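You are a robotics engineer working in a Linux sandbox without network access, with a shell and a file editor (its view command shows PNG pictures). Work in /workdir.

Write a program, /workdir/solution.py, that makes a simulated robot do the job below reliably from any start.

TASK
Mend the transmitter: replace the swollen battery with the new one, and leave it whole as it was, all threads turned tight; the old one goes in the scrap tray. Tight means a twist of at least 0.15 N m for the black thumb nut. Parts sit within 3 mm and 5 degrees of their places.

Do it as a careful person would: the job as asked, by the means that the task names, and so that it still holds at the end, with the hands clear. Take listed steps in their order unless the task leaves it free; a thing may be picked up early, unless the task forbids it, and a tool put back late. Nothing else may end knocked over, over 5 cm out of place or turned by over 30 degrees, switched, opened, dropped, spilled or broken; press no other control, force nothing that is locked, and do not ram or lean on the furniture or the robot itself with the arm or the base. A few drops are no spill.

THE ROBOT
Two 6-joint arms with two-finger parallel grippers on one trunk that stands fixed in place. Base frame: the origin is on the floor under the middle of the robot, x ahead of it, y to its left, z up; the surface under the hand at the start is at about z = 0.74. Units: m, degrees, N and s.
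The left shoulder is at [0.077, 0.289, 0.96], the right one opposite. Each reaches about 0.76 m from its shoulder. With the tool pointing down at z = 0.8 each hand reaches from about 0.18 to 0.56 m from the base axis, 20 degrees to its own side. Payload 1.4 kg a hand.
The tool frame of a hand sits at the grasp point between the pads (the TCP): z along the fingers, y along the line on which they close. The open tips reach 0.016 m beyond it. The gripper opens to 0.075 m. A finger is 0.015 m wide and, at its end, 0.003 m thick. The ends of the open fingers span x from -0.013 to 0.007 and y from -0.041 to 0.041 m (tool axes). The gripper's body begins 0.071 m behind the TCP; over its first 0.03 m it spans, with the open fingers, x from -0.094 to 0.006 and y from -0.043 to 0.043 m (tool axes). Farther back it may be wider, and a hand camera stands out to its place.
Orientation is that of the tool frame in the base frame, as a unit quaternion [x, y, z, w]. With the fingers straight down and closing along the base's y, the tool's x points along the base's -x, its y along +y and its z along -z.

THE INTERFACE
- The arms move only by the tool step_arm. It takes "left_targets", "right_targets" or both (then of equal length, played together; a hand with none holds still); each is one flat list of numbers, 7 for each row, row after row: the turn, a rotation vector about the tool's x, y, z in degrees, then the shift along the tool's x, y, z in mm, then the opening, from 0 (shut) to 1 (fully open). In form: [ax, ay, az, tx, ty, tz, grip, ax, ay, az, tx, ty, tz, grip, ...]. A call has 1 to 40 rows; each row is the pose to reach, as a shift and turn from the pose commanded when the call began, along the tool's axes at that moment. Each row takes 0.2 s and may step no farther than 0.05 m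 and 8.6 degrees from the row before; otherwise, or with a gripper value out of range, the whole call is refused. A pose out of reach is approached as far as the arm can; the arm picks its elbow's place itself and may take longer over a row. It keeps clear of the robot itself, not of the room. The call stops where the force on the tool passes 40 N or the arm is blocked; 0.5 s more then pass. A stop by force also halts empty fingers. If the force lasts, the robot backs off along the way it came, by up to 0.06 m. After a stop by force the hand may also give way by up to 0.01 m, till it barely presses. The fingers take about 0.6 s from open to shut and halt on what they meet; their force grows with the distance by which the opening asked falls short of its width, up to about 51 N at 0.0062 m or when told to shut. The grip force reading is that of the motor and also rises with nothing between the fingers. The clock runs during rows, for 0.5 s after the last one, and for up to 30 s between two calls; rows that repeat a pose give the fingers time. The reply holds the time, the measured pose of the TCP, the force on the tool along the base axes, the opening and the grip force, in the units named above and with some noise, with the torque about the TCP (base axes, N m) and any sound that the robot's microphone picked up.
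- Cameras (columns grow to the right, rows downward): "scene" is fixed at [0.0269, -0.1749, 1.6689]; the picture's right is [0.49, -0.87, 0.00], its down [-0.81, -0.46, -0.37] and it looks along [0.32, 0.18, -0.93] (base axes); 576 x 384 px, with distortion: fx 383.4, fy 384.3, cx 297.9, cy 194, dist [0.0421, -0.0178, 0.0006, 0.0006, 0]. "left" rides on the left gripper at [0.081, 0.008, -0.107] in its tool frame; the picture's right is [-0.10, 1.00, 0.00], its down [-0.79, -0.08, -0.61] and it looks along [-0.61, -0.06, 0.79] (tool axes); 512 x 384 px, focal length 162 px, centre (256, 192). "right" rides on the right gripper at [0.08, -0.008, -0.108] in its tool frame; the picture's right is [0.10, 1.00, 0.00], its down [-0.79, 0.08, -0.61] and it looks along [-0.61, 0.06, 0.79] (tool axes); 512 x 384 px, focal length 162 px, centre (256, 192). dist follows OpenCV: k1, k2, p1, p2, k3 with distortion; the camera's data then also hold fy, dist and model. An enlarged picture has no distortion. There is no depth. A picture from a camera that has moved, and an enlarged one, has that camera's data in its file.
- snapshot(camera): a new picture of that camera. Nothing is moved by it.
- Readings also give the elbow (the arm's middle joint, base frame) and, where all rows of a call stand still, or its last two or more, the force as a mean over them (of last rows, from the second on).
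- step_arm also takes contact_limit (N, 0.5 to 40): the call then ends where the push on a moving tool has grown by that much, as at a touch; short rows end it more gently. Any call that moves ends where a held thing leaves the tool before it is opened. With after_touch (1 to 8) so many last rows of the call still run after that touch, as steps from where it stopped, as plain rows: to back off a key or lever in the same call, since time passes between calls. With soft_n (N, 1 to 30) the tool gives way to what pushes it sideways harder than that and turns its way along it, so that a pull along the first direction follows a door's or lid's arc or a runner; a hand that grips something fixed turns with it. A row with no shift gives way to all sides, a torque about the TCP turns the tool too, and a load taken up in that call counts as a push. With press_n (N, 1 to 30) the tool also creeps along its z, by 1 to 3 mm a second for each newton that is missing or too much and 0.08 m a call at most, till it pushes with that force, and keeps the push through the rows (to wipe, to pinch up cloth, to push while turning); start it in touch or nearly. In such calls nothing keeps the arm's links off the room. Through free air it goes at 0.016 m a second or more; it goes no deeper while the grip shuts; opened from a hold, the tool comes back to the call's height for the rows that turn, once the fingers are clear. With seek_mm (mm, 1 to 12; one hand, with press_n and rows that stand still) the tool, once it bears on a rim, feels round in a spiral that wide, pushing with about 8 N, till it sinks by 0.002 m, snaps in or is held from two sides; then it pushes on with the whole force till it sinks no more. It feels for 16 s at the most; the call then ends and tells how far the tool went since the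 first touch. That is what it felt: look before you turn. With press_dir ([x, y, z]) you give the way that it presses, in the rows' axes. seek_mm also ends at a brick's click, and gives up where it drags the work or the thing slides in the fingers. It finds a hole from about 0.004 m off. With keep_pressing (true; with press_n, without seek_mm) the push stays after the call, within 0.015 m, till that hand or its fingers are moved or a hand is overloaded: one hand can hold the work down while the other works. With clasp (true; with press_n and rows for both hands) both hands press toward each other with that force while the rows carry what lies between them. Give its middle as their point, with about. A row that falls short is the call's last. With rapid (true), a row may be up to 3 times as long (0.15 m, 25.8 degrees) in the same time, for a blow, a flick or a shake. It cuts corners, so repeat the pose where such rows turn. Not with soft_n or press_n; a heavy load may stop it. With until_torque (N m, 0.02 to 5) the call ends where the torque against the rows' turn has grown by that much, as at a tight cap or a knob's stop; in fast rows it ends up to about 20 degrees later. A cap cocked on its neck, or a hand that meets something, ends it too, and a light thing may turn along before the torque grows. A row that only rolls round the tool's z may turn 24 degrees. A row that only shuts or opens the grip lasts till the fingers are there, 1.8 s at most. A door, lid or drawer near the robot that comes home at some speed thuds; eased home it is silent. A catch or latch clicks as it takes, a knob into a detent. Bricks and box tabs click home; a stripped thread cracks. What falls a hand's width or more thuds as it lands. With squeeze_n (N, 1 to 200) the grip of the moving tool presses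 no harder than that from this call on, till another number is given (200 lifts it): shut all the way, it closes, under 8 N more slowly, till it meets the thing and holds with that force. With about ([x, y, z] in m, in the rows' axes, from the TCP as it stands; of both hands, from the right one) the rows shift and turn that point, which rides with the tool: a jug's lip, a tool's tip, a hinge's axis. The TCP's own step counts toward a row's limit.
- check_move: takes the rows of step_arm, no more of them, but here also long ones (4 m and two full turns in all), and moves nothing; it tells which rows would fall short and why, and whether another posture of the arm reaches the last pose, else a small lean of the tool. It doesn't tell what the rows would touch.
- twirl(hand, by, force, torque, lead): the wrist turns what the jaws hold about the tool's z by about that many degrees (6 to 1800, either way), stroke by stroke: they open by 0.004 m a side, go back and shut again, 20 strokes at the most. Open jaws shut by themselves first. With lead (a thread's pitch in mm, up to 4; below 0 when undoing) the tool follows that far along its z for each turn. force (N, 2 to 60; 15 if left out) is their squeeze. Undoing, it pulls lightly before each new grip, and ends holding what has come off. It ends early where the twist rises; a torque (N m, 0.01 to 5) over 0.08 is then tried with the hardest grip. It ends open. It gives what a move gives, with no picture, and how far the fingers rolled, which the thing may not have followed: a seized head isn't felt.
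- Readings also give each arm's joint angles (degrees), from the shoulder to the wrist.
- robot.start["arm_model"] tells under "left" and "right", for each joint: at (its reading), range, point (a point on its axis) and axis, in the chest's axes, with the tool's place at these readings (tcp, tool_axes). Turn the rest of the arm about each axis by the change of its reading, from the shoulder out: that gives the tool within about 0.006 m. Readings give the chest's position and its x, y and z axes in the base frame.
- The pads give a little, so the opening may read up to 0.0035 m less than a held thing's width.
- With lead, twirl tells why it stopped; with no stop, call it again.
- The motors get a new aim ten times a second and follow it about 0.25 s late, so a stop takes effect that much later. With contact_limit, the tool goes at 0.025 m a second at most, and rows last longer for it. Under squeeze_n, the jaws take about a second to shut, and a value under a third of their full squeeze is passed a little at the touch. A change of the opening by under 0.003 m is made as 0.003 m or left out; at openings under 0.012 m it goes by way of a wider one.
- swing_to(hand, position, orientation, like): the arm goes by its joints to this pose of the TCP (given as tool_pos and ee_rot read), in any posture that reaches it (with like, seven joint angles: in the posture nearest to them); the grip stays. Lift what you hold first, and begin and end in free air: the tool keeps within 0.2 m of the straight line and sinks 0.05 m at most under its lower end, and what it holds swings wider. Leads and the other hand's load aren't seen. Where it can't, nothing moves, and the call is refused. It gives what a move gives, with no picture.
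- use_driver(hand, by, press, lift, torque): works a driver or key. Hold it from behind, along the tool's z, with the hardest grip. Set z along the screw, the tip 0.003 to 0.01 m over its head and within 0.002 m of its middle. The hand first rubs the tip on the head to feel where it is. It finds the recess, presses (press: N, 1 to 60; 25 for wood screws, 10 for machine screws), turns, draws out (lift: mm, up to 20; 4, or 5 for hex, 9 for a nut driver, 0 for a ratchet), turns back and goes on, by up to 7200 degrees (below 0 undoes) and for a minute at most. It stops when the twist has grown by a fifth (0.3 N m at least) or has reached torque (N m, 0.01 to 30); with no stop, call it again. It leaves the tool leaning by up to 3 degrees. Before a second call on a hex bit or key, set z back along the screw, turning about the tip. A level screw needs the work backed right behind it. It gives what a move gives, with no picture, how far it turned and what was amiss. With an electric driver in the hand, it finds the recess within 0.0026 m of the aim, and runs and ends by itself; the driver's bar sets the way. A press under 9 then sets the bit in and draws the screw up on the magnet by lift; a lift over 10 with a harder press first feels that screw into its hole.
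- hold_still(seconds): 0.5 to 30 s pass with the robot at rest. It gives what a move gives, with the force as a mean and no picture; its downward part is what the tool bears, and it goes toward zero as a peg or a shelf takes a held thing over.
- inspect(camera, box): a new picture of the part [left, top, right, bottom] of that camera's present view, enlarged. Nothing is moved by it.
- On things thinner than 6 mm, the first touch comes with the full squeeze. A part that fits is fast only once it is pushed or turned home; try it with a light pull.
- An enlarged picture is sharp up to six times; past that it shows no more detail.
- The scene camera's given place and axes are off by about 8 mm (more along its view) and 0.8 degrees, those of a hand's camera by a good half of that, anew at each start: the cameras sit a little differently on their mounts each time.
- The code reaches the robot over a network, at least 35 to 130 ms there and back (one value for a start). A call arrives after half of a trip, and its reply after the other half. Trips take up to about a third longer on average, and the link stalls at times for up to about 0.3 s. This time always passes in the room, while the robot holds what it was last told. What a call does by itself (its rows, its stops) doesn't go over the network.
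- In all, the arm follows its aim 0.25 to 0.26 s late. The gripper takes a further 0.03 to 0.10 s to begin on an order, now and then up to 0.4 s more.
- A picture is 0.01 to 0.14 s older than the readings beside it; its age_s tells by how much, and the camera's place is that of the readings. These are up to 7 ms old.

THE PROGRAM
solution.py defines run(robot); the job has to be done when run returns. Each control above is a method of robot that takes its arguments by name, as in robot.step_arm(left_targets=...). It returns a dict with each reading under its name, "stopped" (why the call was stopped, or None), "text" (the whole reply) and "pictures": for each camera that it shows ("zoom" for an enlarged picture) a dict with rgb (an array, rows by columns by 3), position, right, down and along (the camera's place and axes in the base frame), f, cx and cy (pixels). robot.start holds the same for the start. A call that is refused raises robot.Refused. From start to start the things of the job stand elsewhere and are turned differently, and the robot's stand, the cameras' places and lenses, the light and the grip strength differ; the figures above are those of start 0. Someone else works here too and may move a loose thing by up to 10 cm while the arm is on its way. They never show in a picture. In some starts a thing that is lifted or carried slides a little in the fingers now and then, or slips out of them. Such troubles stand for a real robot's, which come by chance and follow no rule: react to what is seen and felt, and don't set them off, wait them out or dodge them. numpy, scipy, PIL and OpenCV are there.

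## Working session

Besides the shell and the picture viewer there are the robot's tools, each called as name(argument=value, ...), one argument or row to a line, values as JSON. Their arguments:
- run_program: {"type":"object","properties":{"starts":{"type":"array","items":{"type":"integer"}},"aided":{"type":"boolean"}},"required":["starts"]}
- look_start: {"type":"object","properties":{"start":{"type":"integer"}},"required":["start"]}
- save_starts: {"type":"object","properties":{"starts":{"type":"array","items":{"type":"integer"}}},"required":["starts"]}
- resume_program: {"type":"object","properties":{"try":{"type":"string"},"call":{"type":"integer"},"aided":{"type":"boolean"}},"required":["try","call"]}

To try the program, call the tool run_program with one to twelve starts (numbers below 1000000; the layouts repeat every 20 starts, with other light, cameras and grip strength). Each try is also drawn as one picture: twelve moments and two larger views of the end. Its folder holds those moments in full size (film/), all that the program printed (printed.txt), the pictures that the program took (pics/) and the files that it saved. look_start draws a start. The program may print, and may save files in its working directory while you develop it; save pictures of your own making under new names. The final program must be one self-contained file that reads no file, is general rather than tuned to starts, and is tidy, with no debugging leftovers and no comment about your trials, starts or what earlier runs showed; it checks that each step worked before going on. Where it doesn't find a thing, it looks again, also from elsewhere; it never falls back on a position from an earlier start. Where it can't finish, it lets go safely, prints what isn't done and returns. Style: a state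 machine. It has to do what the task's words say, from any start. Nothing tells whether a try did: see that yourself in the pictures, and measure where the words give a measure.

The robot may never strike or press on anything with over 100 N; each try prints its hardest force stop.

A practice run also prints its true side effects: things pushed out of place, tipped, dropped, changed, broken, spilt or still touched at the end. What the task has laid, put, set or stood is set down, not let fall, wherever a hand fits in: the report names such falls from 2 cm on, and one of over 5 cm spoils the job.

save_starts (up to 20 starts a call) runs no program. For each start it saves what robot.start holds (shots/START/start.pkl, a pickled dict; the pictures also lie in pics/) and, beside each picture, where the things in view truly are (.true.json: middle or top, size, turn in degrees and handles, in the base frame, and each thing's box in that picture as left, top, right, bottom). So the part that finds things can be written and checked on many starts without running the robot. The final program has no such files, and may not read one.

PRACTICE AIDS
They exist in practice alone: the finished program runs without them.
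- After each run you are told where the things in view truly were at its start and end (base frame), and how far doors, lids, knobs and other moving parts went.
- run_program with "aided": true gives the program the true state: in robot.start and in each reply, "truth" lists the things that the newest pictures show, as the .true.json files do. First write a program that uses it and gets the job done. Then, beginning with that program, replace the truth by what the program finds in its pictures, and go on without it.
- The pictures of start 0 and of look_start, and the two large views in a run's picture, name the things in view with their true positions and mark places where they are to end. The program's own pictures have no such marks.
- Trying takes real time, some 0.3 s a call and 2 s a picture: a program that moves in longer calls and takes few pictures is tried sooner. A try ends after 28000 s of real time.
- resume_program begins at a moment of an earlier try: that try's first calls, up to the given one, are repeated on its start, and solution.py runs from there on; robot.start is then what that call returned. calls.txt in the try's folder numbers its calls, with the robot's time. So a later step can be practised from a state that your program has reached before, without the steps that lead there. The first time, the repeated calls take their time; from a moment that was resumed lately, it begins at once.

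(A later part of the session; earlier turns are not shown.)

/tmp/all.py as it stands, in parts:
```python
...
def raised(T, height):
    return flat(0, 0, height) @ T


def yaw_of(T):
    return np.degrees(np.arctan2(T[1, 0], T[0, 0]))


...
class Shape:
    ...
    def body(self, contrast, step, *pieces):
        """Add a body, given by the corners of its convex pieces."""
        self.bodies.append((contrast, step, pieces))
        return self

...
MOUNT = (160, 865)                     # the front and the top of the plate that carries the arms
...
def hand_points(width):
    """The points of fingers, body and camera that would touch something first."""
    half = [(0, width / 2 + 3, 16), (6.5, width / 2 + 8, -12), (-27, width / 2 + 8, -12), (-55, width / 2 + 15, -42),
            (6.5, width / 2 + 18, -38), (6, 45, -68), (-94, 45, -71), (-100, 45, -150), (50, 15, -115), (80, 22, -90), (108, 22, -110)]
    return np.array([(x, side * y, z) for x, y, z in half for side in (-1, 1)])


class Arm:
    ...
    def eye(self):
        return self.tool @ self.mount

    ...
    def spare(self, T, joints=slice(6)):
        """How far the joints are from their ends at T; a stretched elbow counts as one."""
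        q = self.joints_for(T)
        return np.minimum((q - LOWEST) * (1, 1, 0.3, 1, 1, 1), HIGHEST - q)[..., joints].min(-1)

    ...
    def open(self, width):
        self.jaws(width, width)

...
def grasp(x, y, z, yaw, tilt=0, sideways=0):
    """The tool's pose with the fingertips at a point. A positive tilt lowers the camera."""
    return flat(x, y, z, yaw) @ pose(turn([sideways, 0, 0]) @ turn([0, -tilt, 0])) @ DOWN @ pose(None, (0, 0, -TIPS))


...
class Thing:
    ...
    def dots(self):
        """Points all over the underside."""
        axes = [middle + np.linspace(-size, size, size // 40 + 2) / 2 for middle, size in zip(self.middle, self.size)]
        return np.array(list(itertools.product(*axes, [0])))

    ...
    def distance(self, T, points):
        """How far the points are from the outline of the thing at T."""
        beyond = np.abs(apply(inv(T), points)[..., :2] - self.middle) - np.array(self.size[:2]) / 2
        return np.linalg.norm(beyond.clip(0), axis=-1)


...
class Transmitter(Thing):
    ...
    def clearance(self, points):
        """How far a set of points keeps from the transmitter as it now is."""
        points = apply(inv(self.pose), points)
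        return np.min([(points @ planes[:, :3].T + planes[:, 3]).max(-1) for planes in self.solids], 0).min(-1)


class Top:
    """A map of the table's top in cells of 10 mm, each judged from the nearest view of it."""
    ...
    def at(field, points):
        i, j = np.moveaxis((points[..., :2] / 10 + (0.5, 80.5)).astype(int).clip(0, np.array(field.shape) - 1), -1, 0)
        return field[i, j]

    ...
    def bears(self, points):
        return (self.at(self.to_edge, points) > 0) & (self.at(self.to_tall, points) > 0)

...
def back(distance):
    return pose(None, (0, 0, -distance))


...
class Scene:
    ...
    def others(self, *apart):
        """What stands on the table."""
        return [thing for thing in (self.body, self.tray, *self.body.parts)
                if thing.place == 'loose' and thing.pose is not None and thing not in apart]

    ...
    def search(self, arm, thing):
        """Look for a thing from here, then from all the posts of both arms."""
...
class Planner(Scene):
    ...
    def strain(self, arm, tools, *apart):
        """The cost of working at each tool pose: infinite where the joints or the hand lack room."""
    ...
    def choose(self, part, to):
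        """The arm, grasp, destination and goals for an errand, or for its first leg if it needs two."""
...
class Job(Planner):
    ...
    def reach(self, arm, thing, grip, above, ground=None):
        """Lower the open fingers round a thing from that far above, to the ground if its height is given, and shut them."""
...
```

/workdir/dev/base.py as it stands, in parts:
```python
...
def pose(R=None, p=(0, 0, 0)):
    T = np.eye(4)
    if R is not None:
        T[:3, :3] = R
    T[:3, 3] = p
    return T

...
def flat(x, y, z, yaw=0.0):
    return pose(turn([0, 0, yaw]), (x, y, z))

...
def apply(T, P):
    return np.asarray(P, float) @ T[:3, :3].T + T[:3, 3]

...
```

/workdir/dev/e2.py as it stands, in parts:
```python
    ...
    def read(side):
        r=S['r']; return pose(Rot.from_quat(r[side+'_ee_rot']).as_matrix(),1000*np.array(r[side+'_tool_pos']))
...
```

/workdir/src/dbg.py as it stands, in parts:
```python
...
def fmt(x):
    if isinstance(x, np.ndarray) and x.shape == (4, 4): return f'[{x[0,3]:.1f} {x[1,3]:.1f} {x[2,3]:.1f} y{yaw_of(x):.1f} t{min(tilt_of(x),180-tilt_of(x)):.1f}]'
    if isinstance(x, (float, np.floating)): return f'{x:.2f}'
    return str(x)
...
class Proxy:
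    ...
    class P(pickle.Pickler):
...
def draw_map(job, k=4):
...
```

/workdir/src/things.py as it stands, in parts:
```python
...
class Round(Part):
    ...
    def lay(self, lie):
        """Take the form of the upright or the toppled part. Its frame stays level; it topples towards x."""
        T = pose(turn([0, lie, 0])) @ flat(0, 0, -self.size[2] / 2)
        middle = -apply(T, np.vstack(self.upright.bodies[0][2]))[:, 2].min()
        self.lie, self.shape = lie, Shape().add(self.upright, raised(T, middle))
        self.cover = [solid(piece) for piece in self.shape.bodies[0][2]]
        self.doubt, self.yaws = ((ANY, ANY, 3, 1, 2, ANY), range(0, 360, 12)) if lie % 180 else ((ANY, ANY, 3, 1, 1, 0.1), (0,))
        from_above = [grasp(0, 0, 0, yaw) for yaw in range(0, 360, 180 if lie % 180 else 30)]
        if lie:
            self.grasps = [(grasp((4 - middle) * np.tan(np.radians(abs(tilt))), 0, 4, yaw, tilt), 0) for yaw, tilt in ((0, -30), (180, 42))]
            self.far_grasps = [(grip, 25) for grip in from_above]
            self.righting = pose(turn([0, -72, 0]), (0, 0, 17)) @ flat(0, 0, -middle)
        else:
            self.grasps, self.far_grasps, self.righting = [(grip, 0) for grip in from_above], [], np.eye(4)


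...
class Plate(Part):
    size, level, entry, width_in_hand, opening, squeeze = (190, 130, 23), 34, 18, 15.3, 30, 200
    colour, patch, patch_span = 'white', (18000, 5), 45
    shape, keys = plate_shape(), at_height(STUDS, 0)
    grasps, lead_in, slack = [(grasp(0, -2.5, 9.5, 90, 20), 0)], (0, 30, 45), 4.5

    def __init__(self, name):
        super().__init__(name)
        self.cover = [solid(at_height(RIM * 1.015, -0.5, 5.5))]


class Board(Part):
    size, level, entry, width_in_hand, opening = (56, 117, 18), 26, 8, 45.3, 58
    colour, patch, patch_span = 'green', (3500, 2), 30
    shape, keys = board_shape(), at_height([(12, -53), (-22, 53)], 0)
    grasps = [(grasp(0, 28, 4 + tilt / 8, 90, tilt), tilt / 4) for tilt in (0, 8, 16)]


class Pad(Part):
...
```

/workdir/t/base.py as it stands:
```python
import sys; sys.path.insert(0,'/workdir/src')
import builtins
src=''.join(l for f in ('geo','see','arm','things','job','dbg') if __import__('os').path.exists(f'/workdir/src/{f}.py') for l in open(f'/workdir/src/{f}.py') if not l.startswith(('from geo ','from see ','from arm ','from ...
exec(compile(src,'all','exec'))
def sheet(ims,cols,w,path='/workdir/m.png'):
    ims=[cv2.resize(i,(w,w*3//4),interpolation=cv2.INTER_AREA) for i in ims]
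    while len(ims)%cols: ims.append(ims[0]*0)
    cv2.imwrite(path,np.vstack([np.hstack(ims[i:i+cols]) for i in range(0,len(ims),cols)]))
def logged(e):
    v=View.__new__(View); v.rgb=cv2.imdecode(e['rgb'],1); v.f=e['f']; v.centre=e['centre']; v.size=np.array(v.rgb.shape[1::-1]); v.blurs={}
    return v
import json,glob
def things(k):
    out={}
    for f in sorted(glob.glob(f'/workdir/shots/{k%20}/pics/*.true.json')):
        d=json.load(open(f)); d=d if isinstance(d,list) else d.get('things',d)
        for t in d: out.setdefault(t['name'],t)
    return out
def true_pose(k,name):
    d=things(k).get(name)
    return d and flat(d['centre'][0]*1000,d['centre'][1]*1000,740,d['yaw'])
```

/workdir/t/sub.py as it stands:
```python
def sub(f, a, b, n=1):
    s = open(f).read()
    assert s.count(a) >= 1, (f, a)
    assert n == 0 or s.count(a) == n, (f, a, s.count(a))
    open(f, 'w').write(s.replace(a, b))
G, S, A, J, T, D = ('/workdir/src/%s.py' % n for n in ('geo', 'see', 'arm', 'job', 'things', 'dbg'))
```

```bash
cd /workdir/t && cat > ck.py <<'EOF'
exec(open('/workdir/t/base.py').read())
class R0:
    calls=0
def load(f):
    class U(pickle.Unpickler):
        def persistent_load(self,k): return R0() if k=='robot' else globals()[k]
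    return U(open(f,'rb')).load()[0]
EOF
cat > t20.py <<'EOF'
exec(open('/workdir/t/ck.py').read())
job=load('/workdir/runs/036_start113/ck_0745_plan.pkl')
arm=job.worker; k=job.body.knobs[0]
k.pose=flat(585,226,740,-90)
for grip,c in k.grasps:
    tool=k.pose@grip; pts=apply(tool,hand_points(50))
    print(fmt(tool), 'spare %.1f %.1f'%(arm.spare(tool),arm.spare(tool@back(30))),'tall',Top.at(job.top.to_tall,pts).min(),'strain',job.strain(arm,tool,k,job.body), job.body.clearance(apply(raised(tool,14),hand_points(38))))
cv2.imwrite('/workdir/m.png',draw_map(job,6))
try: print(job.choose(k,'seat')[1:3])
except Exception as e: print(e)
EOF
python3 t20.py
```

```text
[585.0 226.0 756.0 y90.0 t0.0] spare -2.8 -4.9 tall 0.0 strain inf 77.81273582730455
[585.0 226.0 756.0 y120.0 t0.0] spare -5.6 -9.4 tall 0.0 strain inf 82.56092631946285
[585.0 226.0 756.0 y150.0 t0.0] spare -8.7 -12.3 tall 0.0 strain inf 94.0
[585.0 226.0 756.0 y180.0 t0.0] spare -9.4 -13.0 tall 0.0 strain inf 94.0
[585.0 226.0 756.0 y-150.0 t0.0] spare -7.6 -11.2 tall 20.0 strain inf 92.84700519130195
[585.0 226.0 756.0 y-120.0 t0.0] spare -4.5 -7.4 tall 20.0 strain inf 79.99522832713728
[585.0 226.0 756.0 y-90.0 t0.0] spare -1.4 -2.7 tall 0.0 strain inf 78.70237542249811
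[585.0 226.0 756.0 y-60.0 t0.0] spare -4.7 -4.7 tall 0.0 strain inf 64.07465439531649
[585.0 226.0 756.0 y-30.0 t0.0] spare -36.6 -36.6 tall 0.0 strain inf 58.824367837962996
[585.0 226.0 756.0 y-0.0 t0.0] spare -54.8 -54.8 tall 20.0 strain inf 65.76442917185085
[585.0 226.0 756.0 y30.0 t0.0] spare -22.5 -22.5 tall 20.0 strain inf 58.5359965412494
[585.0 226.0 756.0 y60.0 t0.0] spare 3.1 -0.2 tall 0.0 strain inf 68.61647169739399
no way is seen to bring the stick knob to the seat
```

View /workdir/m.png

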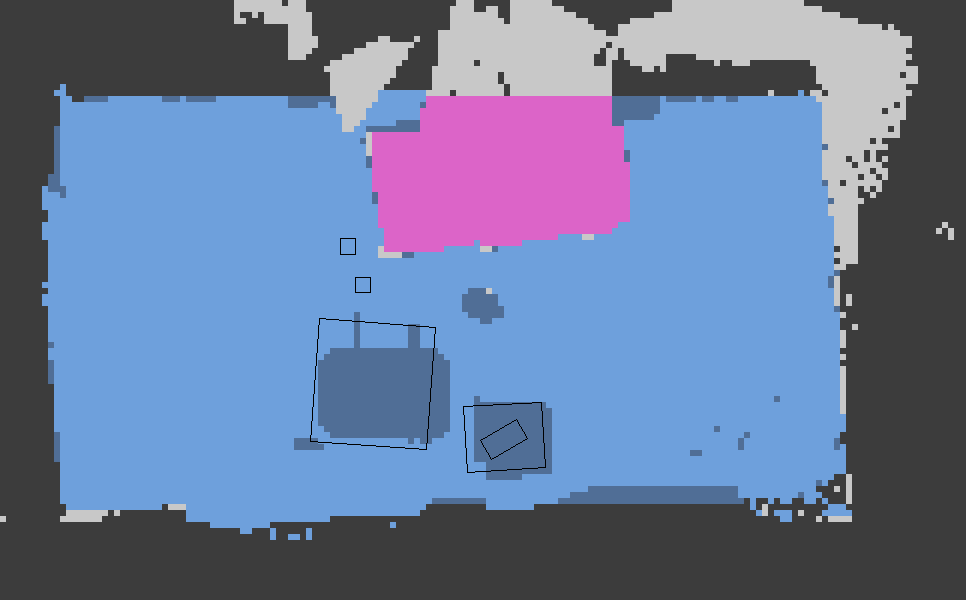

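```bash
cd /workdir && python3 - <<'EOF'
import glob,re
for f in sorted(glob.glob('runs/02[0-9]*/printed.txt')+glob.glob('runs/03[6]*/printed.txt')):
    L=open(f).read().split('\n')
    st=[(i,l) for i,l in enumerate(L) if ' == ' in l]
    for (i,a),(j,b) in zip(st,st[1:]):
        if '== approach' in a and '== plan' in b:
            fits=[l for l in L[i:j] if ' fit ' in l]
            print(f.split('/')[1],a.split('cpu')[1][4:], '|', re.sub(' +',' ',fits[-1])[:110] if fits else '')
EOF
for d in runs/027* runs/03[0236]*; do echo -n "$(basename $d) "; grep -m1 -E "plan new battery" $d/printed.txt | cut -c1-80; done
```

```text
020_start18 thumb nut seat | 1042 fit thumb nut q=0.92 d [-4. -0.4 10.6] [0.2 0. 3. ] at [362.0 242.7 750.6 y3.0 t0.2] lean [ 0.2 -1.3 -0. 
020_start18 thumb nut seat | 1106 fit thumb nut q=0.95 d [-0.2 0.1 0.1] [ 0. 0. -0.] at [361.6 241.9 740.1 y-0.0 t0.0] lean [ 0.2 -1.3 -0. 
021_start18 face plate seat |  505 fit face plate q=1.00 d [20.5 20.8 -0.4] [ 0.4 0.1 -29.5] at [448.6 571.3 739.6 y-29.5 t0.4] lean [-0. -1
024_start14 new battery table |  300 fit new battery q=1.00 d [ 15.8 -31.5 1.6] [-0.9 -1.2 2.8] at [653.0 26.1 740.8 y101.6 t1.4] lean [-2.1 -
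024_start8 new battery seat |  313 fit new battery q=0.88 d [ -0.7 -10.5 1.3] [ -1. -1.2 -175.3] at [237.4 -11.0 741.3 y-175.3 t1.0] lean [ 
027_start11 swollen battery tray |  285 fit swollen battery q=0.91 d [-26.2 6.7 2.9] [ -0.8 1.2 -123.1] at [282.8 106.9 742.9 y-123.1 t1.2] lean 
027_start15 swollen battery tray |  280 fit transmitter q=0.98 d [-28.6 3.8 0.3] [-0.3 0.5 0.3] at [344.8 56.7 740.3 y-84.5 t0.6] lean [ 4.5 2.1 
027_start15 new battery seat |  398 fit transmitter q=0.62 d [ 30.8 -14.2 -4.1] [-6.9 3.6 -2. ] at [335.1 28.0 735.9 y-88.3 t7.8] lean [-0.4 
028_start0 stick knob seat |  100 fit stick knob q=0.75 d [-32. -21.4 17.9] [ 0. -0. 84.3] at [512.7 385.5 757.9 y84.3 t0.0] lean [ 0.9 -4.
028_start0 stick knob table |  103 fit stick knob q=0.61 d [-24. 23.1 0.1] [ 0. -0.4 -0.9] at [487.3 363.9 758.1 y83.5 t0.4] lean [ 0.9 -4.3
028_start0 stick knob table |  108 fit stick knob q=0.99 d [-1.5 -4.7 -5.5] [ 0.1 0.1 -0. ] at [481.4 344.3 734.5 y0.0 t0.1] lean [ 0.9 -4.3
028_start0 stick knob seat |  279 fit stick knob q=0.50 d [ 1.3 -1.8 -15.9] [ 0.1 -0.1 131.1] at [391.6 152.5 724.1 y131.1 t0.1] lean [ 0.2
028_start0 stick knob seat |  289 fit stick knob q=0.51 d [ 2.4 -2. -15.4] [ -0.1 -0.2 -43.5] at [392.6 152.2 724.6 y-43.5 t0.2] lean [ 0.2
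028_start0 stick knob seat |  294 fit stick knob q=0.32 d [ 5.8 -4.1 23.1] [ -0.2 0. 169.6] at [383.5 153.3 763.1 y169.6 t0.2] lean [ 0.2 -
028_start0 stick knob seat |  304 fit stick knob q=0.55 d [ 2.8 -2.6 -18.7] [ 0.4 -0.1 131.9] at [393.0 152.3 721.3 y131.9 t0.3] lean [ 0.2
028_start0 stick knob seat |  314 fit stick knob q=0.51 d [ 3.7 -3.5 -17.6] [ 0.2 0.5 -43.4] at [393.2 151.8 722.4 y-43.4 t0.5] lean [ 0.2 
028_start0 stick knob seat |  324 fit stick knob q=0.52 d [ 2.5 -2.5 -15.4] [ -0.1 -0.2 -43.2] at [392.3 152.3 724.6 y-43.2 t0.2] lean [ 0.
028_start0  stick knob seat |  334 fit stick knob q=0.54 d [ 2.5 -2.2 -15.3] [ -0.1 -0.2 -43.8] at [392.3 152.2 724.7 y-43.8 t0.2] lean [ 0.
028_start0  stick knob seat |  344 fit stick knob q=0.55 d [ 2.8 -2.3 -19. ] [ 0.3 -0.1 131.8] at [393.1 152.2 721.0 y131.8 t0.2] lean [ 0.2
028_start0  stick knob seat |  354 fit stick knob q=0.53 d [ 3.1 -3.4 -18.2] [ 0.1 0.3 -43.3] at [393.3 151.6 721.8 y-43.3 t0.3] lean [ 0.2 
028_start0  stick knob seat |  364 fit stick knob q=0.50 d [ 2.1 -2.3 -15.1] [ -0.1 -0.2 -43.6] at [392.0 152.1 724.9 y-43.6 t0.2] lean [ 0.
028_start0  stick knob seat |  374 fit stick knob q=0.55 d [ 3.6 -3.2 -20.3] [ 0.1 -0. 131.6] at [393.7 151.8 719.7 y131.6 t0.1] lean [ 0.2 
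028_start0  stick knob seat |  384 fit stick knob q=0.53 d [ 2.8 -2.4 -15.9] [ -0.1 -0.1 -42.4] at [392.6 151.7 724.1 y-42.4 t0.1] lean [ 0.
028_start0  stick knob seat |  394 fit stick knob q=0.51 d [ 4. -2.8 -21.7] [ 0.3 -0.1 131.7] at [393.7 151.7 718.3 y131.7 t0.2] lean [ 0.2 
028_start0  stick knob seat |  404 fit stick knob q=0.56 d [ 4. -3.9 -18.6] [ 0.2 0.4 -43.9] at [393.8 151.4 721.4 y-43.9 t0.5] lean [ 0.2 -
028_start0  stick knob seat |  414 fit stick knob q=0.54 d [ 3.6 -2.4 -20.8] [ 0.3 -0.1 131.7] at [393.4 151.7 719.2 y131.7 t0.2] lean [ 0.2
028_start0  stick knob seat |  424 fit stick knob q=0.57 d [ 3.5 -2.8 -20.7] [ 0. 0. 132.1] at [393.3 152.2 719.3 y132.1 t0.0] lean [ 0.2 -4
028_start0  stick knob seat |  434 fit stick knob q=0.59 d [ 3.5 -3.2 -21.4] [ -0.1 0.1 131.4] at [393.3 152.1 718.6 y131.4 t0.1] lean [ 0.2
028_start0  stick knob seat |  444 fit stick knob q=0.85 d [-5.4 2.3 3. ] [-0.1 -0. 0. ] at [384.1 157.0 743.0 y0.0 t0.1] lean [ 0.2 -4.4 -0
028_start0  stick knob seat |  454 fit stick knob q=0.58 d [ 2.8 -2.7 -18.8] [ 0.1 -0. 131.2] at [392.7 152.6 721.2 y131.2 t0.1] lean [ 0.2 
028_start0  stick knob seat |  464 fit stick knob q=0.55 d [ 0.9 -1.8 -13.4] [ -0.4 0.2 131.4] at [391.0 153.5 726.6 y131.4 t0.4] lean [ 0.2
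028_start0  stick knob seat |  474 fit stick knob q=0.54 d [ 3.3 -2.6 -20.7] [ 0.4 -0.2 131.8] at [393.4 152.1 719.3 y131.8 t0.4] lean [ 0.2
028_start0  stick knob seat |  484 fit stick knob q=0.57 d [ 2.4 -2.6 -18.2] [ -0.4 0.2 131.4] at [392.0 152.2 721.8 y131.4 t0.4] lean [ 0.2
028_start0  stick knob seat |  494 fit stick knob q=0.53 d [ 4. -4. -18.6] [ 0. 0.1 -42.6] at [393.3 151.5 721.4 y-42.6 t0.1] lean [ 0.2 -4.
028_start0  stick knob seat |  504 fit stick knob q=0.59 d [ 4.2 -2.7 -23.1] [ 0.1 0. 131.6] at [393.8 151.2 716.9 y131.6 t0.1] lean [ 0.2 -
028_start0  stick knob seat |  514 fit stick knob q=0.56 d [ 4. -3.2 -21.6] [ 0.4 -0.1 131.9] at [393.5 151.7 718.4 y131.9 t0.3] lean [ 0.2 
028_start0  stick knob seat |  524 fit stick knob q=0.51 d [ 2.6 -2.4 -15.5] [ -0.1 -0.3 -44.2] at [392.2 152.0 724.5 y-44.2 t0.3] lean [ 0.
028_start0  stick knob seat |  534 fit stick knob q=0.52 d [ 3.6 -3. -22.9] [ 0.4 -0.1 132.1] at [393.7 151.8 717.1 y132.1 t0.3] lean [ 0.2 
028_start0  stick knob seat |  544 fit stick knob q=0.50 d [ 0.3 -1.6 -10.4] [ -0.3 0.1 130.9] at [390.2 153.3 729.6 y130.9 t0.3] lean [ 0.2
028_start0  stick knob seat |  554 fit stick knob q=0.54 d [ 3.1 -3.3 -16.9] [ -0.1 -0.3 -43.2] at [392.8 152.1 723.1 y-43.2 t0.3] lean [ 0.
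028_start0  stick knob seat |  564 fit stick knob q=0.57 d [ 1.8 -2.2 -15.6] [ -0.3 0.1 130.8] at [391.7 153.1 724.4 y130.8 t0.2] lean [ 0.2
028_start0  stick knob seat |  574 fit stick knob q=0.53 d [ 2.5 -2.4 -15.3] [ -0. -0.1 -43.6] at [392.8 152.2 724.7 y-43.6 t0.1] lean [ 0.2
028_start0  stick knob seat |  584 fit stick knob q=0.52 d [ 2.4 -1.9 -15.6] [ -0.1 -0.2 -43.6] at [392.2 152.1 724.4 y-43.6 t0.2] lean [ 0.
028_start0  stick knob seat |  594 fit stick knob q=0.55 d [ 3.1 -3. -17.5] [ -0.2 -0.3 -43. ] at [393.2 151.7 722.5 y-43.0 t0.3] lean [ 0.2
028_start0  stick knob seat |  604 fit stick knob q=0.54 d [ 5.1 -4.9 -18.7] [ 0.1 0.3 -43.5] at [394.0 151.5 721.3 y-43.5 t0.3] lean [ 0.2 
028_start0  stick knob seat |  614 fit stick knob q=0.53 d [ 1.9 -2. -13.9] [ -0.1 -0.2 -43.5] at [392.3 152.2 726.1 y-43.5 t0.2] lean [ 0.2
028_start0  stick knob seat |  624 fit stick knob q=0.57 d [ 1.8 -2.2 -15.3] [ -0.3 0.1 131.5] at [391.8 152.4 724.7 y131.5 t0.3] lean [ 0.2
028_start0  stick knob seat |  634 fit stick knob q=0.85 d [-6. 2.7 4.1] [-0.1 -0. 0. ] at [384.2 157.2 744.1 y0.0 t0.1] lean [ 0.2 -4.4 -0.
028_start0  stick knob seat |  644 fit stick knob q=0.54 d [ -0. -1.1 -10.7] [ 0. -0. 131.1] at [390.0 154.0 729.3 y131.1 t0.0] lean [ 0.2 -
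028_start0  stick knob seat |  654 fit stick knob q=0.53 d [ 5.1 -3.6 -25.1] [ 0.2 -0. 132. ] at [395.0 151.2 714.9 y132.0 t0.1] lean [ 0.2 
028_start0  stick knob seat |  664 fit stick knob q=0.53 d [ 3.5 -2.7 -21.9] [ 0.3 -0.1 131.9] at [393.9 151.7 718.1 y131.9 t0.3] lean [ 0.2
028_start0  stick knob seat |  674 fit stick knob q=0.54 d [ 3.4 -2.9 -18.8] [ -0.2 -0.3 -44.3] at [394.1 151.6 721.2 y-44.3 t0.3] lean [ 0.
028_start0  stick knob seat |  684 fit stick knob q=0.50 d [ 1.6 -2. -13.2] [ -0.1 -0.1 -44.6] at [391.6 152.5 726.8 y-44.6 t0.1] lean [ 0.2
028_start0  stick knob seat |  694 fit stick knob q=0.53 d [ 1. -1.5 -13.9] [ -0.1 0. 131.2] at [391.0 153.4 726.1 y131.2 t0.1] lean [ 0.2 -
028_start1 stick knob seat |  93 fit stick knob q=0.40 d [ 1.7 -1.3 -0.6] [ -0. -0. -45.5] at [279.3 358.4 739.4 y-45.5 t0.0] lean [-0.5 0.
028_start1 stick knob seat |  109 fit stick knob q=0.53 d [ -4.1 -10.7 -0. ] [ -0.1 -0.1 -131. ] at [275.1 357.2 740.0 y-131.0 t0.1] lean [
028_start1 stick knob seat |  134 fit stick knob q=0.54 d [-0.2 -2.4 1.2] [ -0. -0. -99.3] at [277.5 355.3 741.2 y-99.3 t0.0] lean [-1. -0.
028_start1 stick knob seat |  140 fit stick knob q=0.53 d [ -3.8 -12.2 0.5] [ -0.1 -0. -130.7] at [275.4 357.0 740.5 y-130.7 t0.1] lean [-1
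028_start13 tick knob seat |  75 fit stick knob q=0.89 d [ 66.9 -24.5 1.6] [-0. 0. -0.] at [535.0 252.1 742.6 y-90.0 t0.2] lean [ 4. -4.6 0
028_start14 stick knob seat |  140 fit stick knob q=1.00 d [62. 3.7 -0.5] [ 0.2 0.1 -0. ] at [442.3 94.0 741.9 y-0.0 t0.1] lean [-1.9 -1.4 -
028_start8 stick knob seat |  153 fit stick knob q=0.64 d [ -3.7 -79.9 1.1] [ 0.2 -0. -3. ] at [550.7 346.9 742.8 y0.0 t0.1] lean [-0.3 -0.
028_start8 stick knob seat |  478 fit stick knob q=0.55 d [ 1.9 8.6 13. ] [ 0. -0. 80.6] at [452.6 104.2 781.0 y80.6 t0.0] lean [ 0.1 -0.4 
029_start1 stick knob seat |  136 fit stick knob q=1.00 d [43.6 54. 2.7] [ 0.3 -0.3 0. ] at [290.9 398.6 742.7 y-0.0 t0.4] lean [-0.8 -0.6 
029_start1 stick knob seat |  191 fit stick knob q=1.00 d [-62.4 23.7 1.7] [-0.1 0.2 -3. ] at [257.8 458.9 742.9 y87.1 t0.3] lean [-1.2 -0.
029_start14 stick knob seat |  258 fit stick knob q=0.96 d [-3.4 0.6 6.5] [-0.1 -0. -0. ] at [450.7 93.9 746.5 y-0.0 t0.1] lean [-1.8 -1.4 -
029_start3 stick knob seat |  116 fit stick knob q=0.97 d [-55.3 -25.7 1.6] [0. 0.2 0. ] at [420.9 438.9 740.2 y0.0 t0.1] lean [0. 3.4 0. ]
029_start6 stick knob seat |  93 fit stick knob q=0.99 d [-61.9 -14.9 -2.4] [-0.1 0. -0. ] at [377.5 18.6 740.7 y-120.1 t0.1] lean [-1.1 -2
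036_start109 new battery seat |  344 fit new battery q=0.94 d [45.3 26.3 -3.8] [-2.1 0.9 -7.3] at [367.4 258.1 738.6 y-4.7 t0.6] lean [-1.2 0.
036_start113 stick knob seat |  808 fit stick knob q=1.00 d [-45. 65.4 -0.3] [ 0.3 -0.6 -0. ] at [476.2 265.7 739.7 y-0.0 t0.6] lean [ 4.4 -3
027_start10  307 plan new battery seat 39.60 right [0.0 6.5 22.0 y90.0 t24.0] table
027_start11  313 plan new battery seat 19.87 left [-0.0 -3.3 21.9 y-90.0 t12.0] seat
027_start12  296 plan new battery seat 34.85 right [-0.0 -0.0 21.0 y-90.0 t0.0] table
027_start15  311 plan new battery seat 25.23 right [-0.0 -6.5 22.0 y-90.0 t24.0] seat
027_start16  298 plan new battery seat 37.48 right [0.0 3.3 21.9 y90.0 t12.0] table
027_start17  291 plan new battery seat 19.99 left [0.0 3.3 21.9 y-90.0 t12.0] seat
027_start2  309 plan new battery seat 19.31 left [-0.0 -6.5 22.0 y-90.0 t24.0] seat
027_start3  358 plan new battery seat 62.54 right [3.5 -6.5 23.8 y-96.1 t27.6] table
027_start4  328 plan new battery seat 43.18 right [-0.0 -6.5 22.0 y-90.0 t24.0] table
027_start5  313 plan new battery seat 45.25 right [0.0 6.5 22.0 y90.0 t24.0] table
027_start7  302 plan new battery seat 33.37 left [0.0 0.0 21.0 y90.0 t0.0] table
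027_start9  327 plan new battery seat 19.29 left [0.0 3.3 21.9 y-90.0 t12.0] seat
030_start0 030_start13 030_start14 030_start15  329 plan new battery seat 24.26 right [-0.0 -6.5 22.0 y-90.0 t24.0] seat
030_start16  337 plan new battery seat 37.67 right [0.0 3.3 21.9 y90.0 t12.0] table
030_start17  283 plan new battery seat 19.82 left [0.0 3.3 21.9 y-90.0 t12.0] seat
030_start19  374 plan new battery seat 40.62 right [-0.0 -3.3 21.9 y-90.0 t12.0] table
030_start3 030_start6  384 plan new battery seat 42.31 right [-0.0 -6.5 22.0 y-90.0 t24.0] table
030_start8  291 plan new battery seat 35.22 right [0.0 0.0 21.0 y90.0 t0.0] table
032_start0  320 plan new battery seat 36.72 right [0.0 0.0 21.0 y90.0 t0.0] table
032_start11  338 plan new battery seat 20.01 left [-0.0 -3.3 21.9 y-90.0 t12.0] seat
032_start13  327 plan new battery seat 33.51 left [-0.0 -6.5 22.0 y-90.0 t24.0] seat
032_start14  314 plan new battery seat 58.52 right [-0.0 29.6 19.8 y90.0 t37.0] table
032_start15  352 plan new battery seat 27.10 right [-0.0 -6.5 22.0 y-90.0 t24.0] seat
032_start2  323 plan new battery seat 19.60 left [-0.0 -6.5 22.0 y-90.0 t24.0] seat
032_start3  390 plan new battery seat 62.09 right [3.5 -6.5 23.8 y-96.1 t27.6] table
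032_start7  306 plan new battery seat 33.35 left [0.0 0.0 21.0 y90.0 t0.0] table
033_start1  349 plan new battery seat 26.11 left [-0.0 -6.5 22.0 y-90.0 t24.0] seat
033_start12  336 plan new battery seat 34.74 right [-0.0 -0.0 21.0 y-90.0 t0.0] table
033_start18  337 plan new battery seat 23.75 left [0.0 3.3 21.9 y-90.0 t12.0] seat
033_start9  348 plan new battery seat 14.71 left [-0.0 -0.0 21.0 y-90.0 t0.0] seat
036_start105  322 plan new battery seat 45.30 right [0.0 6.5 22.0 y90.0 t24.0] table
036_start109  340 plan new battery seat 14.38 left [-0.0 -0.0 21.0 y-90.0 t0.0] seat
036_start113  293 plan new battery seat 33.28 left [-0.0 -6.5 22.0 y-90.0 t24.0] seat
036_start118 
```

```bash
cd /workdir/t && nproc && cat > cover.py <<'EOF'
import os
os.environ['OMP_NUM_THREADS']='1'; os.environ['OPENBLAS_NUM_THREADS']='1'
exec(open('/workdir/t/ck.py').read())
import re,sys,collections
from multiprocessing import Pool
trace=lambda *a:None
trace_map=lambda *a:None
def cks():
    out={}
    for d in sorted(glob.glob('/workdir/runs/027*')+glob.glob('/workdir/runs/03[0236]*')):
        m=re.search(r'(\d+) plan new battery',open(d+'/printed.txt').read())
        if m and os.path.exists(f:=f'{d}/ck_{int(m[1]):04d}_plan.pkl'): out[int(d.split('start')[1])%20]=f
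    return out
def fix(job):
    job.failed=[]
    for p in job.body.parts:
        if isinstance(p,Round): p.lay(0)
    return job
def one(a):
    lay,f=a; job=fix(load(f)); b=job.body; res=[]
    order=[b.new,b.board,b.plate]+b.nuts+b.knobs
    for p in order:
        if p.place!='loose': continue
        T0=p.pose; n=bad=0; ex=[]
        for k,ang in enumerate(range(0,360,45)):
            for r in (60,100):
                p.pose=flat(T0[0,3]+r*np.cos(np.radians(ang)),T0[1,3]+r*np.sin(np.radians(ang)),740,yaw_of(T0)+(-15,15)[k%2])
                pts=apply(p.pose,p.dots())
                if not job.top.bears(pts).all() or Top.at(job.top.to_edge,pts).min()<10 or min(o.distance(o.pose,pts).min() for o in job.others(p))<8: continue
                n+=1
                try: job.choose(p,'seat')
                except Trouble: bad+=1; ex.append(tuple(int(x) for x in (*p.pose[:2,3],yaw_of(p.pose))))
        res.append((lay,p.name,fmt(T0),n,bad,ex))
        p.place='seat'; p.fast=True; p.pose=b.pose@p.seat
    return res
if __name__=='__main__':
    tot=collections.defaultdict(lambda:[0,0])
    with Pool(4) as P:
        for res in P.imap(one,sorted(cks().items())):
            for lay,name,T,n,bad,ex in res:
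                tot[name][0]+=n; tot[name][1]+=bad
                if bad and len(sys.argv)>1: print(lay,name,T,f'{bad}/{n}',ex)
    print(dict(tot))
EOF
time timeout 570 python3 cover.py v
```

```text
2
0 new battery [460.8 -210.5 729.9 y59.6 t2.8] 1/15 [(560, -210, 44)]
0 screen board [514.9 239.5 740.0 y-0.5 t0.0] 4/4 [(574, 239, -15), (557, 281, 14), (585, 310, 14), (557, 197, 14)]
1 screen board [457.6 100.8 740.0 y150.0 t0.0] 1/10 [(528, 30, 164)]
1 thumb nut [281.1 518.7 741.1 y-120.3 t0.3] 1/14 [(210, 589, -105)]
1 stick knob [519.0 344.7 740.9 y-119.8 t0.1] 1/13 [(618, 344, -134)]
2 thumb nut [299.2 537.9 743.7 y-120.0 t0.3] 1/11 [(256, 580, -104)]
3 new battery [599.2 -85.3 737.8 y-122.6 t0.8] 4/12 [(659, -85, -137), (699, -85, -137), (641, -42, -107), (556, -42, -107)]
3 screen board [430.7 487.9 740.0 y32.2 t0.0] 2/7 [(490, 487, 17), (530, 487, 17)]
3 thumb nut [277.8 479.2 738.1 y179.9 t0.3] 1/13 [(177, 479, 164)]
3 stick knob [435.2 340.0 740.7 y-179.7 t0.2] 4/10 [(495, 340, 165), (477, 382, -164), (477, 297, -164), (505, 269, -164)]
4 screen board [518.0 378.2 740.0 y29.8 t0.0] 3/8 [(618, 378, 14), (560, 335, 44), (588, 307, 44)]
4 thumb nut [539.9 280.4 740.3 y-150.0 t0.5] 3/11 [(639, 280, -164), (610, 351, -134), (610, 209, -134)]
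5 new battery [555.9 -167.2 735.4 y164.6 t2.0] 1/16 [(655, -167, 149)]
5 face plate [399.6 439.5 740.0 y-150.2 t0.0] 1/6 [(399, 539, -165)]
5 thumb nut [557.3 419.8 740.3 y-120.0 t0.3] 5/12 [(617, 419, -134), (657, 419, -134), (599, 462, -104), (627, 490, -104), (627, 349, -104)]
6 thumb nut [559.8 260.2 741.0 y-119.7 t0.3] 6/11 [(619, 260, -134), (659, 260, -134), (602, 302, -104), (630, 330, -104), (602, 217, -104), (630, 189, -104)]
6 thumb nut [480.1 480.0 743.0 y-89.8 t0.3] 2/16 [(580, 480, -104), (550, 550, -74)]
7 thumb nut [478.7 560.3 743.0 y-89.7 t0.3] 6/15 [(538, 560, -104), (578, 560, -104), (521, 602, -74), (549, 631, -74), (478, 660, -104), (549, 489, -74)]
7 stick knob [478.0 458.3 742.1 y-60.0 t0.1] 2/10 [(577, 458, -74), (548, 529, -44)]
7 stick knob [539.7 442.9 742.5 y-120.0 t0.3] 5/9 [(599, 442, -134), (582, 485, -104), (610, 513, -104), (539, 502, -134), (582, 400, -104)]
8 screen board [279.5 180.6 740.0 y179.7 t0.0] 1/5 [(219, 180, 164)]
8 thumb nut [559.5 341.0 739.0 y-60.0 t0.1] 3/10 [(619, 341, -75), (601, 383, -45), (601, 298, -45)]
10 stick knob [500.6 82.3 742.4 y-29.8 t0.2] 4/7 [(560, 82, -44), (571, 153, -14), (543, 39, -14), (571, 11, -14)]
10 stick knob [481.3 23.1 742.7 y-30.0 t0.1] 5/10 [(541, 23, -44), (581, 23, -44), (552, 93, -14), (523, -19, -14), (552, -47, -14)]
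12 thumb nut [500.4 59.1 740.4 y-119.8 t0.4] 4/9 [(560, 59, -134), (600, 59, -134), (542, 16, -104), (571, -11, -104)]
13 new battery [490.5 0.2 737.5 y-151.7 t0.7] 1/9 [(550, 0, -166)]
13 screen board [473.4 362.2 740.0 y178.0 t0.0] 2/6 [(473, 422, 163), (473, 462, 163)]
13 thumb nut [514.7 140.7 740.3 y-90.2 t0.2] 5/5 [(557, 183, -75), (585, 211, -75), (514, 80, -105), (514, 40, -105), (557, 98, -75)]
13 stick knob [518.8 260.9 741.0 y-89.9 t0.2] 5/11 [(578, 260, -104), (618, 260, -104), (589, 331, -74), (561, 218, -74), (589, 190, -74)]
13 stick knob [521.2 200.3 740.2 y-90.5 t0.6] 5/8 [(581, 200, -105), (621, 200, -105), (563, 242, -75), (591, 270, -75), (521, 100, -105)]
14 new battery [624.0 6.7 739.8 y99.0 t0.8] 3/13 [(684, 6, 83), (666, 49, 113), (694, 77, 113)]
14 thumb nut [400.6 603.8 743.7 y0.0 t0.0] 3/15 [(471, 674, 15), (329, 674, 15), (300, 603, -14)]
14 thumb nut [361.1 559.4 742.0 y-149.8 t0.1] 2/13 [(318, 601, -134), (301, 559, -164)]
15 new battery [625.2 -240.9 725.5 y-121.7 t4.2] 1/16 [(725, -240, -136)]
15 face plate [335.6 241.9 740.0 y-179.8 t0.0] 1/2 [(335, 341, 165)]
15 thumb nut [458.1 333.3 735.9 y0.0 t0.1] 2/10 [(518, 333, -14), (500, 290, 15)]
15 thumb nut [456.1 398.2 731.4 y-59.8 t0.9] 2/15 [(556, 398, -74), (498, 355, -44)]
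15 stick knob [479.4 200.8 740.2 y-89.9 t0.1] 2/7 [(521, 243, -74), (521, 158, -74)]
15 stick knob [475.2 261.1 736.3 y-29.9 t0.5] 2/11 [(517, 303, -14), (517, 218, -14)]
16 screen board [505.9 301.6 740.0 y-152.9 t0.0] 2/2 [(565, 301, -167), (548, 344, -137)]
16 thumb nut [559.6 259.4 741.0 y-29.9 t0.1] 2/7 [(601, 301, -14), (601, 216, -14)]
16 stick knob [479.6 39.4 743.0 y-60.1 t0.1] 5/11 [(539, 39, -75), (579, 39, -75), (550, 110, -45), (522, -3, -45), (550, -31, -45)]
17 thumb nut [460.1 459.8 740.9 y-119.9 t0.2] 3/8 [(502, 502, -104), (530, 530, -104), (530, 389, -104)]
17 thumb nut [461.4 520.5 741.5 y-90.1 t0.4] 4/13 [(521, 520, -105), (503, 562, -75), (532, 591, -75), (503, 478, -75)]
17 stick knob [274.7 181.8 742.2 y-120.1 t0.3] 1/12 [(174, 181, -135)]
17 stick knob [481.7 141.9 742.7 y-90.0 t0.0] 3/7 [(524, 184, -74), (524, 99, -74), (552, 71, -74)]
18 screen board [256.2 454.9 740.0 y-0.3 t0.0] 2/6 [(213, 497, 14), (213, 412, 14)]
19 screen board [480.0 3.7 740.0 y119.3 t0.0] 7/10 [(539, 3, 104), (579, 3, 104), (419, 3, 104), (479, -56, 104), (479, -96, 104), (522, -38, 134), (550, -66, 134)]
19 thumb nut [576.4 279.8 740.1 y-59.9 t0.1] 7/12 [(636, 279, -74), (676, 279, -74), (618, 322, -44), (647, 350, -44), (576, 179, -74), (618, 237, -44), (647, 209, -44)]
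19 thumb nut [457.4 499.0 738.7 y-29.9 t0.1] 1/14 [(528, 569, -14)]
{'new battery': [225, 11], 'screen board': [111, 24], 'face plate': [53, 2], 'thumb nut': [478, 63], 'stick knob': [440, 44]}
real	2m5.464s
user	2m53.356s
sys	0m14.158s
```

```bash
cd /workdir/t && python3 - <<'EOF'
exec(open('sub.py').read())
sub(T,"""            self.grasps, self.far_grasps, self.righting = [(grip, 0) for grip in from_above], [], np.eye(4)
""","""            self.grasps, self.righting = [(grip, 0) for grip in from_above], np.eye(4)
            self.far_grasps = [(flat(0, 0, 0, yaw) @ grasp(tilt / 10, 0, tilt / 9, 0, tilt), tilt / 3)
                               for yaw in range(0, 360, 30) for tilt in (18, 34)]
""")
sub(T,"""    grasps, lead_in, slack = [(grasp(0, -2.5, 9.5, 90, 20), 0)], (0, 30, 45), 4.5
""","""    grasps, lead_in, slack = [(grasp(0, -2.5, 9.5, 90, 20), 0)], (0, 30, 45), 4.5
    far_grasps = [(grasp(0, -2.5, 9.5, yaw, tilt), 20) for yaw in range(0, 360, 90) for tilt in (0, 20)]
""")
sub(T,"""    grasps = [(grasp(0, 28, 4 + tilt / 8, 90, tilt), tilt / 4) for tilt in (0, 8, 16)]
""","""    grasps = [(grasp(0, 28, 4 + tilt / 8, 90, tilt), tilt / 4) for tilt in (0, 8, 16)]
    far_grasps = [(grasp(0, 28, 4 + tilt / 8, yaw, tilt), 15 + tilt / 4) for yaw in (90, 270) for tilt in (0, 16, 30)]
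""")
EOF
time timeout 570 python3 cover.py v
```

```text
0 new battery [460.8 -210.5 729.9 y59.6 t2.8] 1/15 [(560, -210, 44)]
0 screen board [514.9 239.5 740.0 y-0.5 t0.0] 3/4 [(574, 239, -15), (585, 310, 14), (557, 197, 14)]
1 thumb nut [281.1 518.7 741.1 y-120.3 t0.3] 1/14 [(210, 589, -105)]
2 thumb nut [299.2 537.9 743.7 y-120.0 t0.3] 1/11 [(256, 580, -104)]
3 new battery [599.2 -85.3 737.8 y-122.6 t0.8] 4/12 [(659, -85, -137), (699, -85, -137), (641, -42, -107), (556, -42, -107)]
3 thumb nut [277.8 479.2 738.1 y179.9 t0.3] 1/13 [(177, 479, 164)]
3 stick knob [435.2 340.0 740.7 y-179.7 t0.2] 4/10 [(495, 340, 165), (477, 382, -164), (477, 297, -164), (505, 269, -164)]
4 screen board [518.0 378.2 740.0 y29.8 t0.0] 1/8 [(618, 378, 14)]
5 new battery [555.9 -167.2 735.4 y164.6 t2.0] 1/16 [(655, -167, 149)]
7 stick knob [539.7 442.9 742.5 y-120.0 t0.3] 2/9 [(599, 442, -134), (582, 400, -104)]
8 thumb nut [559.5 341.0 739.0 y-60.0 t0.1] 3/10 [(619, 341, -75), (601, 383, -45), (601, 298, -45)]
10 stick knob [500.6 82.3 742.4 y-29.8 t0.2] 2/7 [(571, 153, -14), (571, 11, -14)]
10 stick knob [481.3 23.1 742.7 y-30.0 t0.1] 2/10 [(581, 23, -44), (552, -47, -14)]
12 thumb nut [500.4 59.1 740.4 y-119.8 t0.4] 1/9 [(600, 59, -134)]
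13 new battery [490.5 0.2 737.5 y-151.7 t0.7] 1/9 [(550, 0, -166)]
13 thumb nut [514.7 140.7 740.3 y-90.2 t0.2] 1/5 [(557, 98, -75)]
13 stick knob [518.8 260.9 741.0 y-89.9 t0.2] 1/11 [(589, 190, -74)]
13 stick knob [521.2 200.3 740.2 y-90.5 t0.6] 2/8 [(581, 200, -105), (621, 200, -105)]
14 new battery [624.0 6.7 739.8 y99.0 t0.8] 3/13 [(684, 6, 83), (666, 49, 113), (694, 77, 113)]
14 thumb nut [400.6 603.8 743.7 y0.0 t0.0] 2/15 [(329, 674, 15), (300, 603, -14)]
14 thumb nut [361.1 559.4 742.0 y-149.8 t0.1] 1/13 [(318, 601, -134)]
15 new battery [625.2 -240.9 725.5 y-121.7 t4.2] 1/16 [(725, -240, -136)]
15 thumb nut [458.1 333.3 735.9 y0.0 t0.1] 2/10 [(518, 333, -14), (500, 290, 15)]
15 stick knob [479.4 200.8 740.2 y-89.9 t0.1] 2/7 [(521, 243, -74), (521, 158, -74)]
15 stick knob [475.2 261.1 736.3 y-29.9 t0.5] 2/11 [(517, 303, -14), (517, 218, -14)]
16 screen board [505.9 301.6 740.0 y-152.9 t0.0] 1/2 [(548, 344, -137)]
16 thumb nut [559.6 259.4 741.0 y-29.9 t0.1] 2/7 [(601, 301, -14), (601, 216, -14)]
17 thumb nut [460.1 459.8 740.9 y-119.9 t0.2] 3/8 [(502, 502, -104), (530, 530, -104), (530, 389, -104)]
17 thumb nut [461.4 520.5 741.5 y-90.1 t0.4] 2/13 [(521, 520, -105), (503, 478, -75)]
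17 stick knob [274.7 181.8 742.2 y-120.1 t0.3] 1/12 [(174, 181, -135)]
17 stick knob [481.7 141.9 742.7 y-90.0 t0.0] 1/7 [(524, 184, -74)]
18 screen board [256.2 454.9 740.0 y-0.3 t0.0] 2/6 [(213, 497, 14), (213, 412, 14)]
19 thumb nut [576.4 279.8 740.1 y-59.9 t0.1] 1/12 [(676, 279, -74)]
{'new battery': [225, 11], 'screen board': [111, 7], 'face plate': [53, 0], 'thumb nut': [478, 21], 'stick knob': [440, 19]}
real	2m52.995s
user	4m41.051s
sys	0m14.169s
```

```bash
cd /workdir/t && cat > t21.py <<'EOF'
exec(open('/workdir/t/ck.py').read())
import re,os
rows=[]
for d in sorted(glob.glob('/workdir/runs/027*')+glob.glob('/workdir/runs/03[0236]*')):
    txt=open(d+'/printed.txt').read()
    for f in sorted(glob.glob(d+'/ck_*_approach.pkl')):
        n=int(os.path.basename(f).split('_')[1])
        try: job=load(f)
        except Exception as e: continue
        arm,part=job.arm,job.part
        out=[]
        for b in (0,part.size[2]+25):
            T=part.pose@job.grip@back(b); P=apply(T,hand_points(50)); off=np.maximum(P[:,0]-MOUNT[0],P[:,2]-MOUNT[1])
            out+=[off[:-4].min(),off[-4:-2].min(),off[-2:].min()]
        m=re.search(rf'\n *({n+1}|{n+2})  ## step_arm \[".*out of reach.*?(short by [\d.]+ m)',txt)
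        if min(out)<25 or m: print(os.path.basename(d),n,arm.side,part.name,fmt(part.pose@job.grip),np.round(out),P[-1].round(),m[2] if m else '')
EOF
python3 t21.py | tail -70
```

```text
027_start11 285 right swollen battery [283.9 106.2 761.0 y146.9 t0.0] [74. 45. 21. 74. 45. 49.] [205. 184. 914.] 
027_start17 291 left new battery [242.6 116.4 761.9 y-119.0 t12.1] [41. 27. 23. 42. 40. 65.] [174.  66. 930.] 
030_start0 293 right swollen battery [311.7 -121.5 761.1 y154.7 t28.0] [57. 40.  9. 38. 22. -9.] [170. -30. 846.] short by 0.008 m
030_start0 306 right swollen battery [312.0 -121.1 761.1 y154.7 t28.0] [57. 41. 10. 39. 22. -8.] [170. -30. 846.] short by 0.008 m
030_start0 319 right swollen battery [312.5 -121.7 761.1 y154.7 t28.0] [57. 41. 10. 39. 23. -8.] [171. -30. 846.] short by 0.006 m
030_start0 332 right swollen battery [312.7 -121.3 761.1 y154.7 t28.0] [58. 41. 10. 39. 23. -8.] [171. -30. 846.] short by 0.005 m
030_start13 153 left thumb nut [273.7 243.4 802.1 y145.4 t40.8] [ 12.   3. -25.  21. -18. -21.] [139. 363. 844.] short by 0.005 m
030_start13 164 left thumb nut [275.0 245.3 798.4 y146.0 t40.8] [ 13.   4. -24.  17. -17. -24.] [139. 364. 841.] short by 0.008 m
030_start13 175 left thumb nut [275.3 244.8 798.3 y146.1 t40.7] [ 13.   4. -24.  17. -17. -24.] [139. 363. 841.] short by 0.007 m
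030_start13 186 left thumb nut [275.2 244.7 798.3 y145.9 t40.9] [ 13.   4. -24.  17. -17. -25.] [139. 364. 840.] short by 0.008 m
030_start17 283 left new battery [242.7 116.5 762.5 y-119.0 t12.0] [41. 26. 24. 42. 41. 66.] [174.  66. 931.] 
032_start13 232 left face plate [313.5 178.1 798.5 y-179.1 t20.0] [67. 47. 14. 70. 36. 45.] [158. 198. 910.] 
033_start18 337 left new battery [225.8 110.5 759.9 y-159.4 t11.3] [36.  1. 24. 58. 41. 66.] [147. 104. 931.] 
033_start18 355 left new battery [238.6 104.6 761.9 y-159.6 t12.0] [50. 15. 27. 62. 44. 69.] [162.  99. 934.] 
036_start113 228 left face plate [316.1 180.8 798.5 y178.5 t20.0] [69. 50. 16. 70. 36. 45.] [161. 207. 910.] 
```

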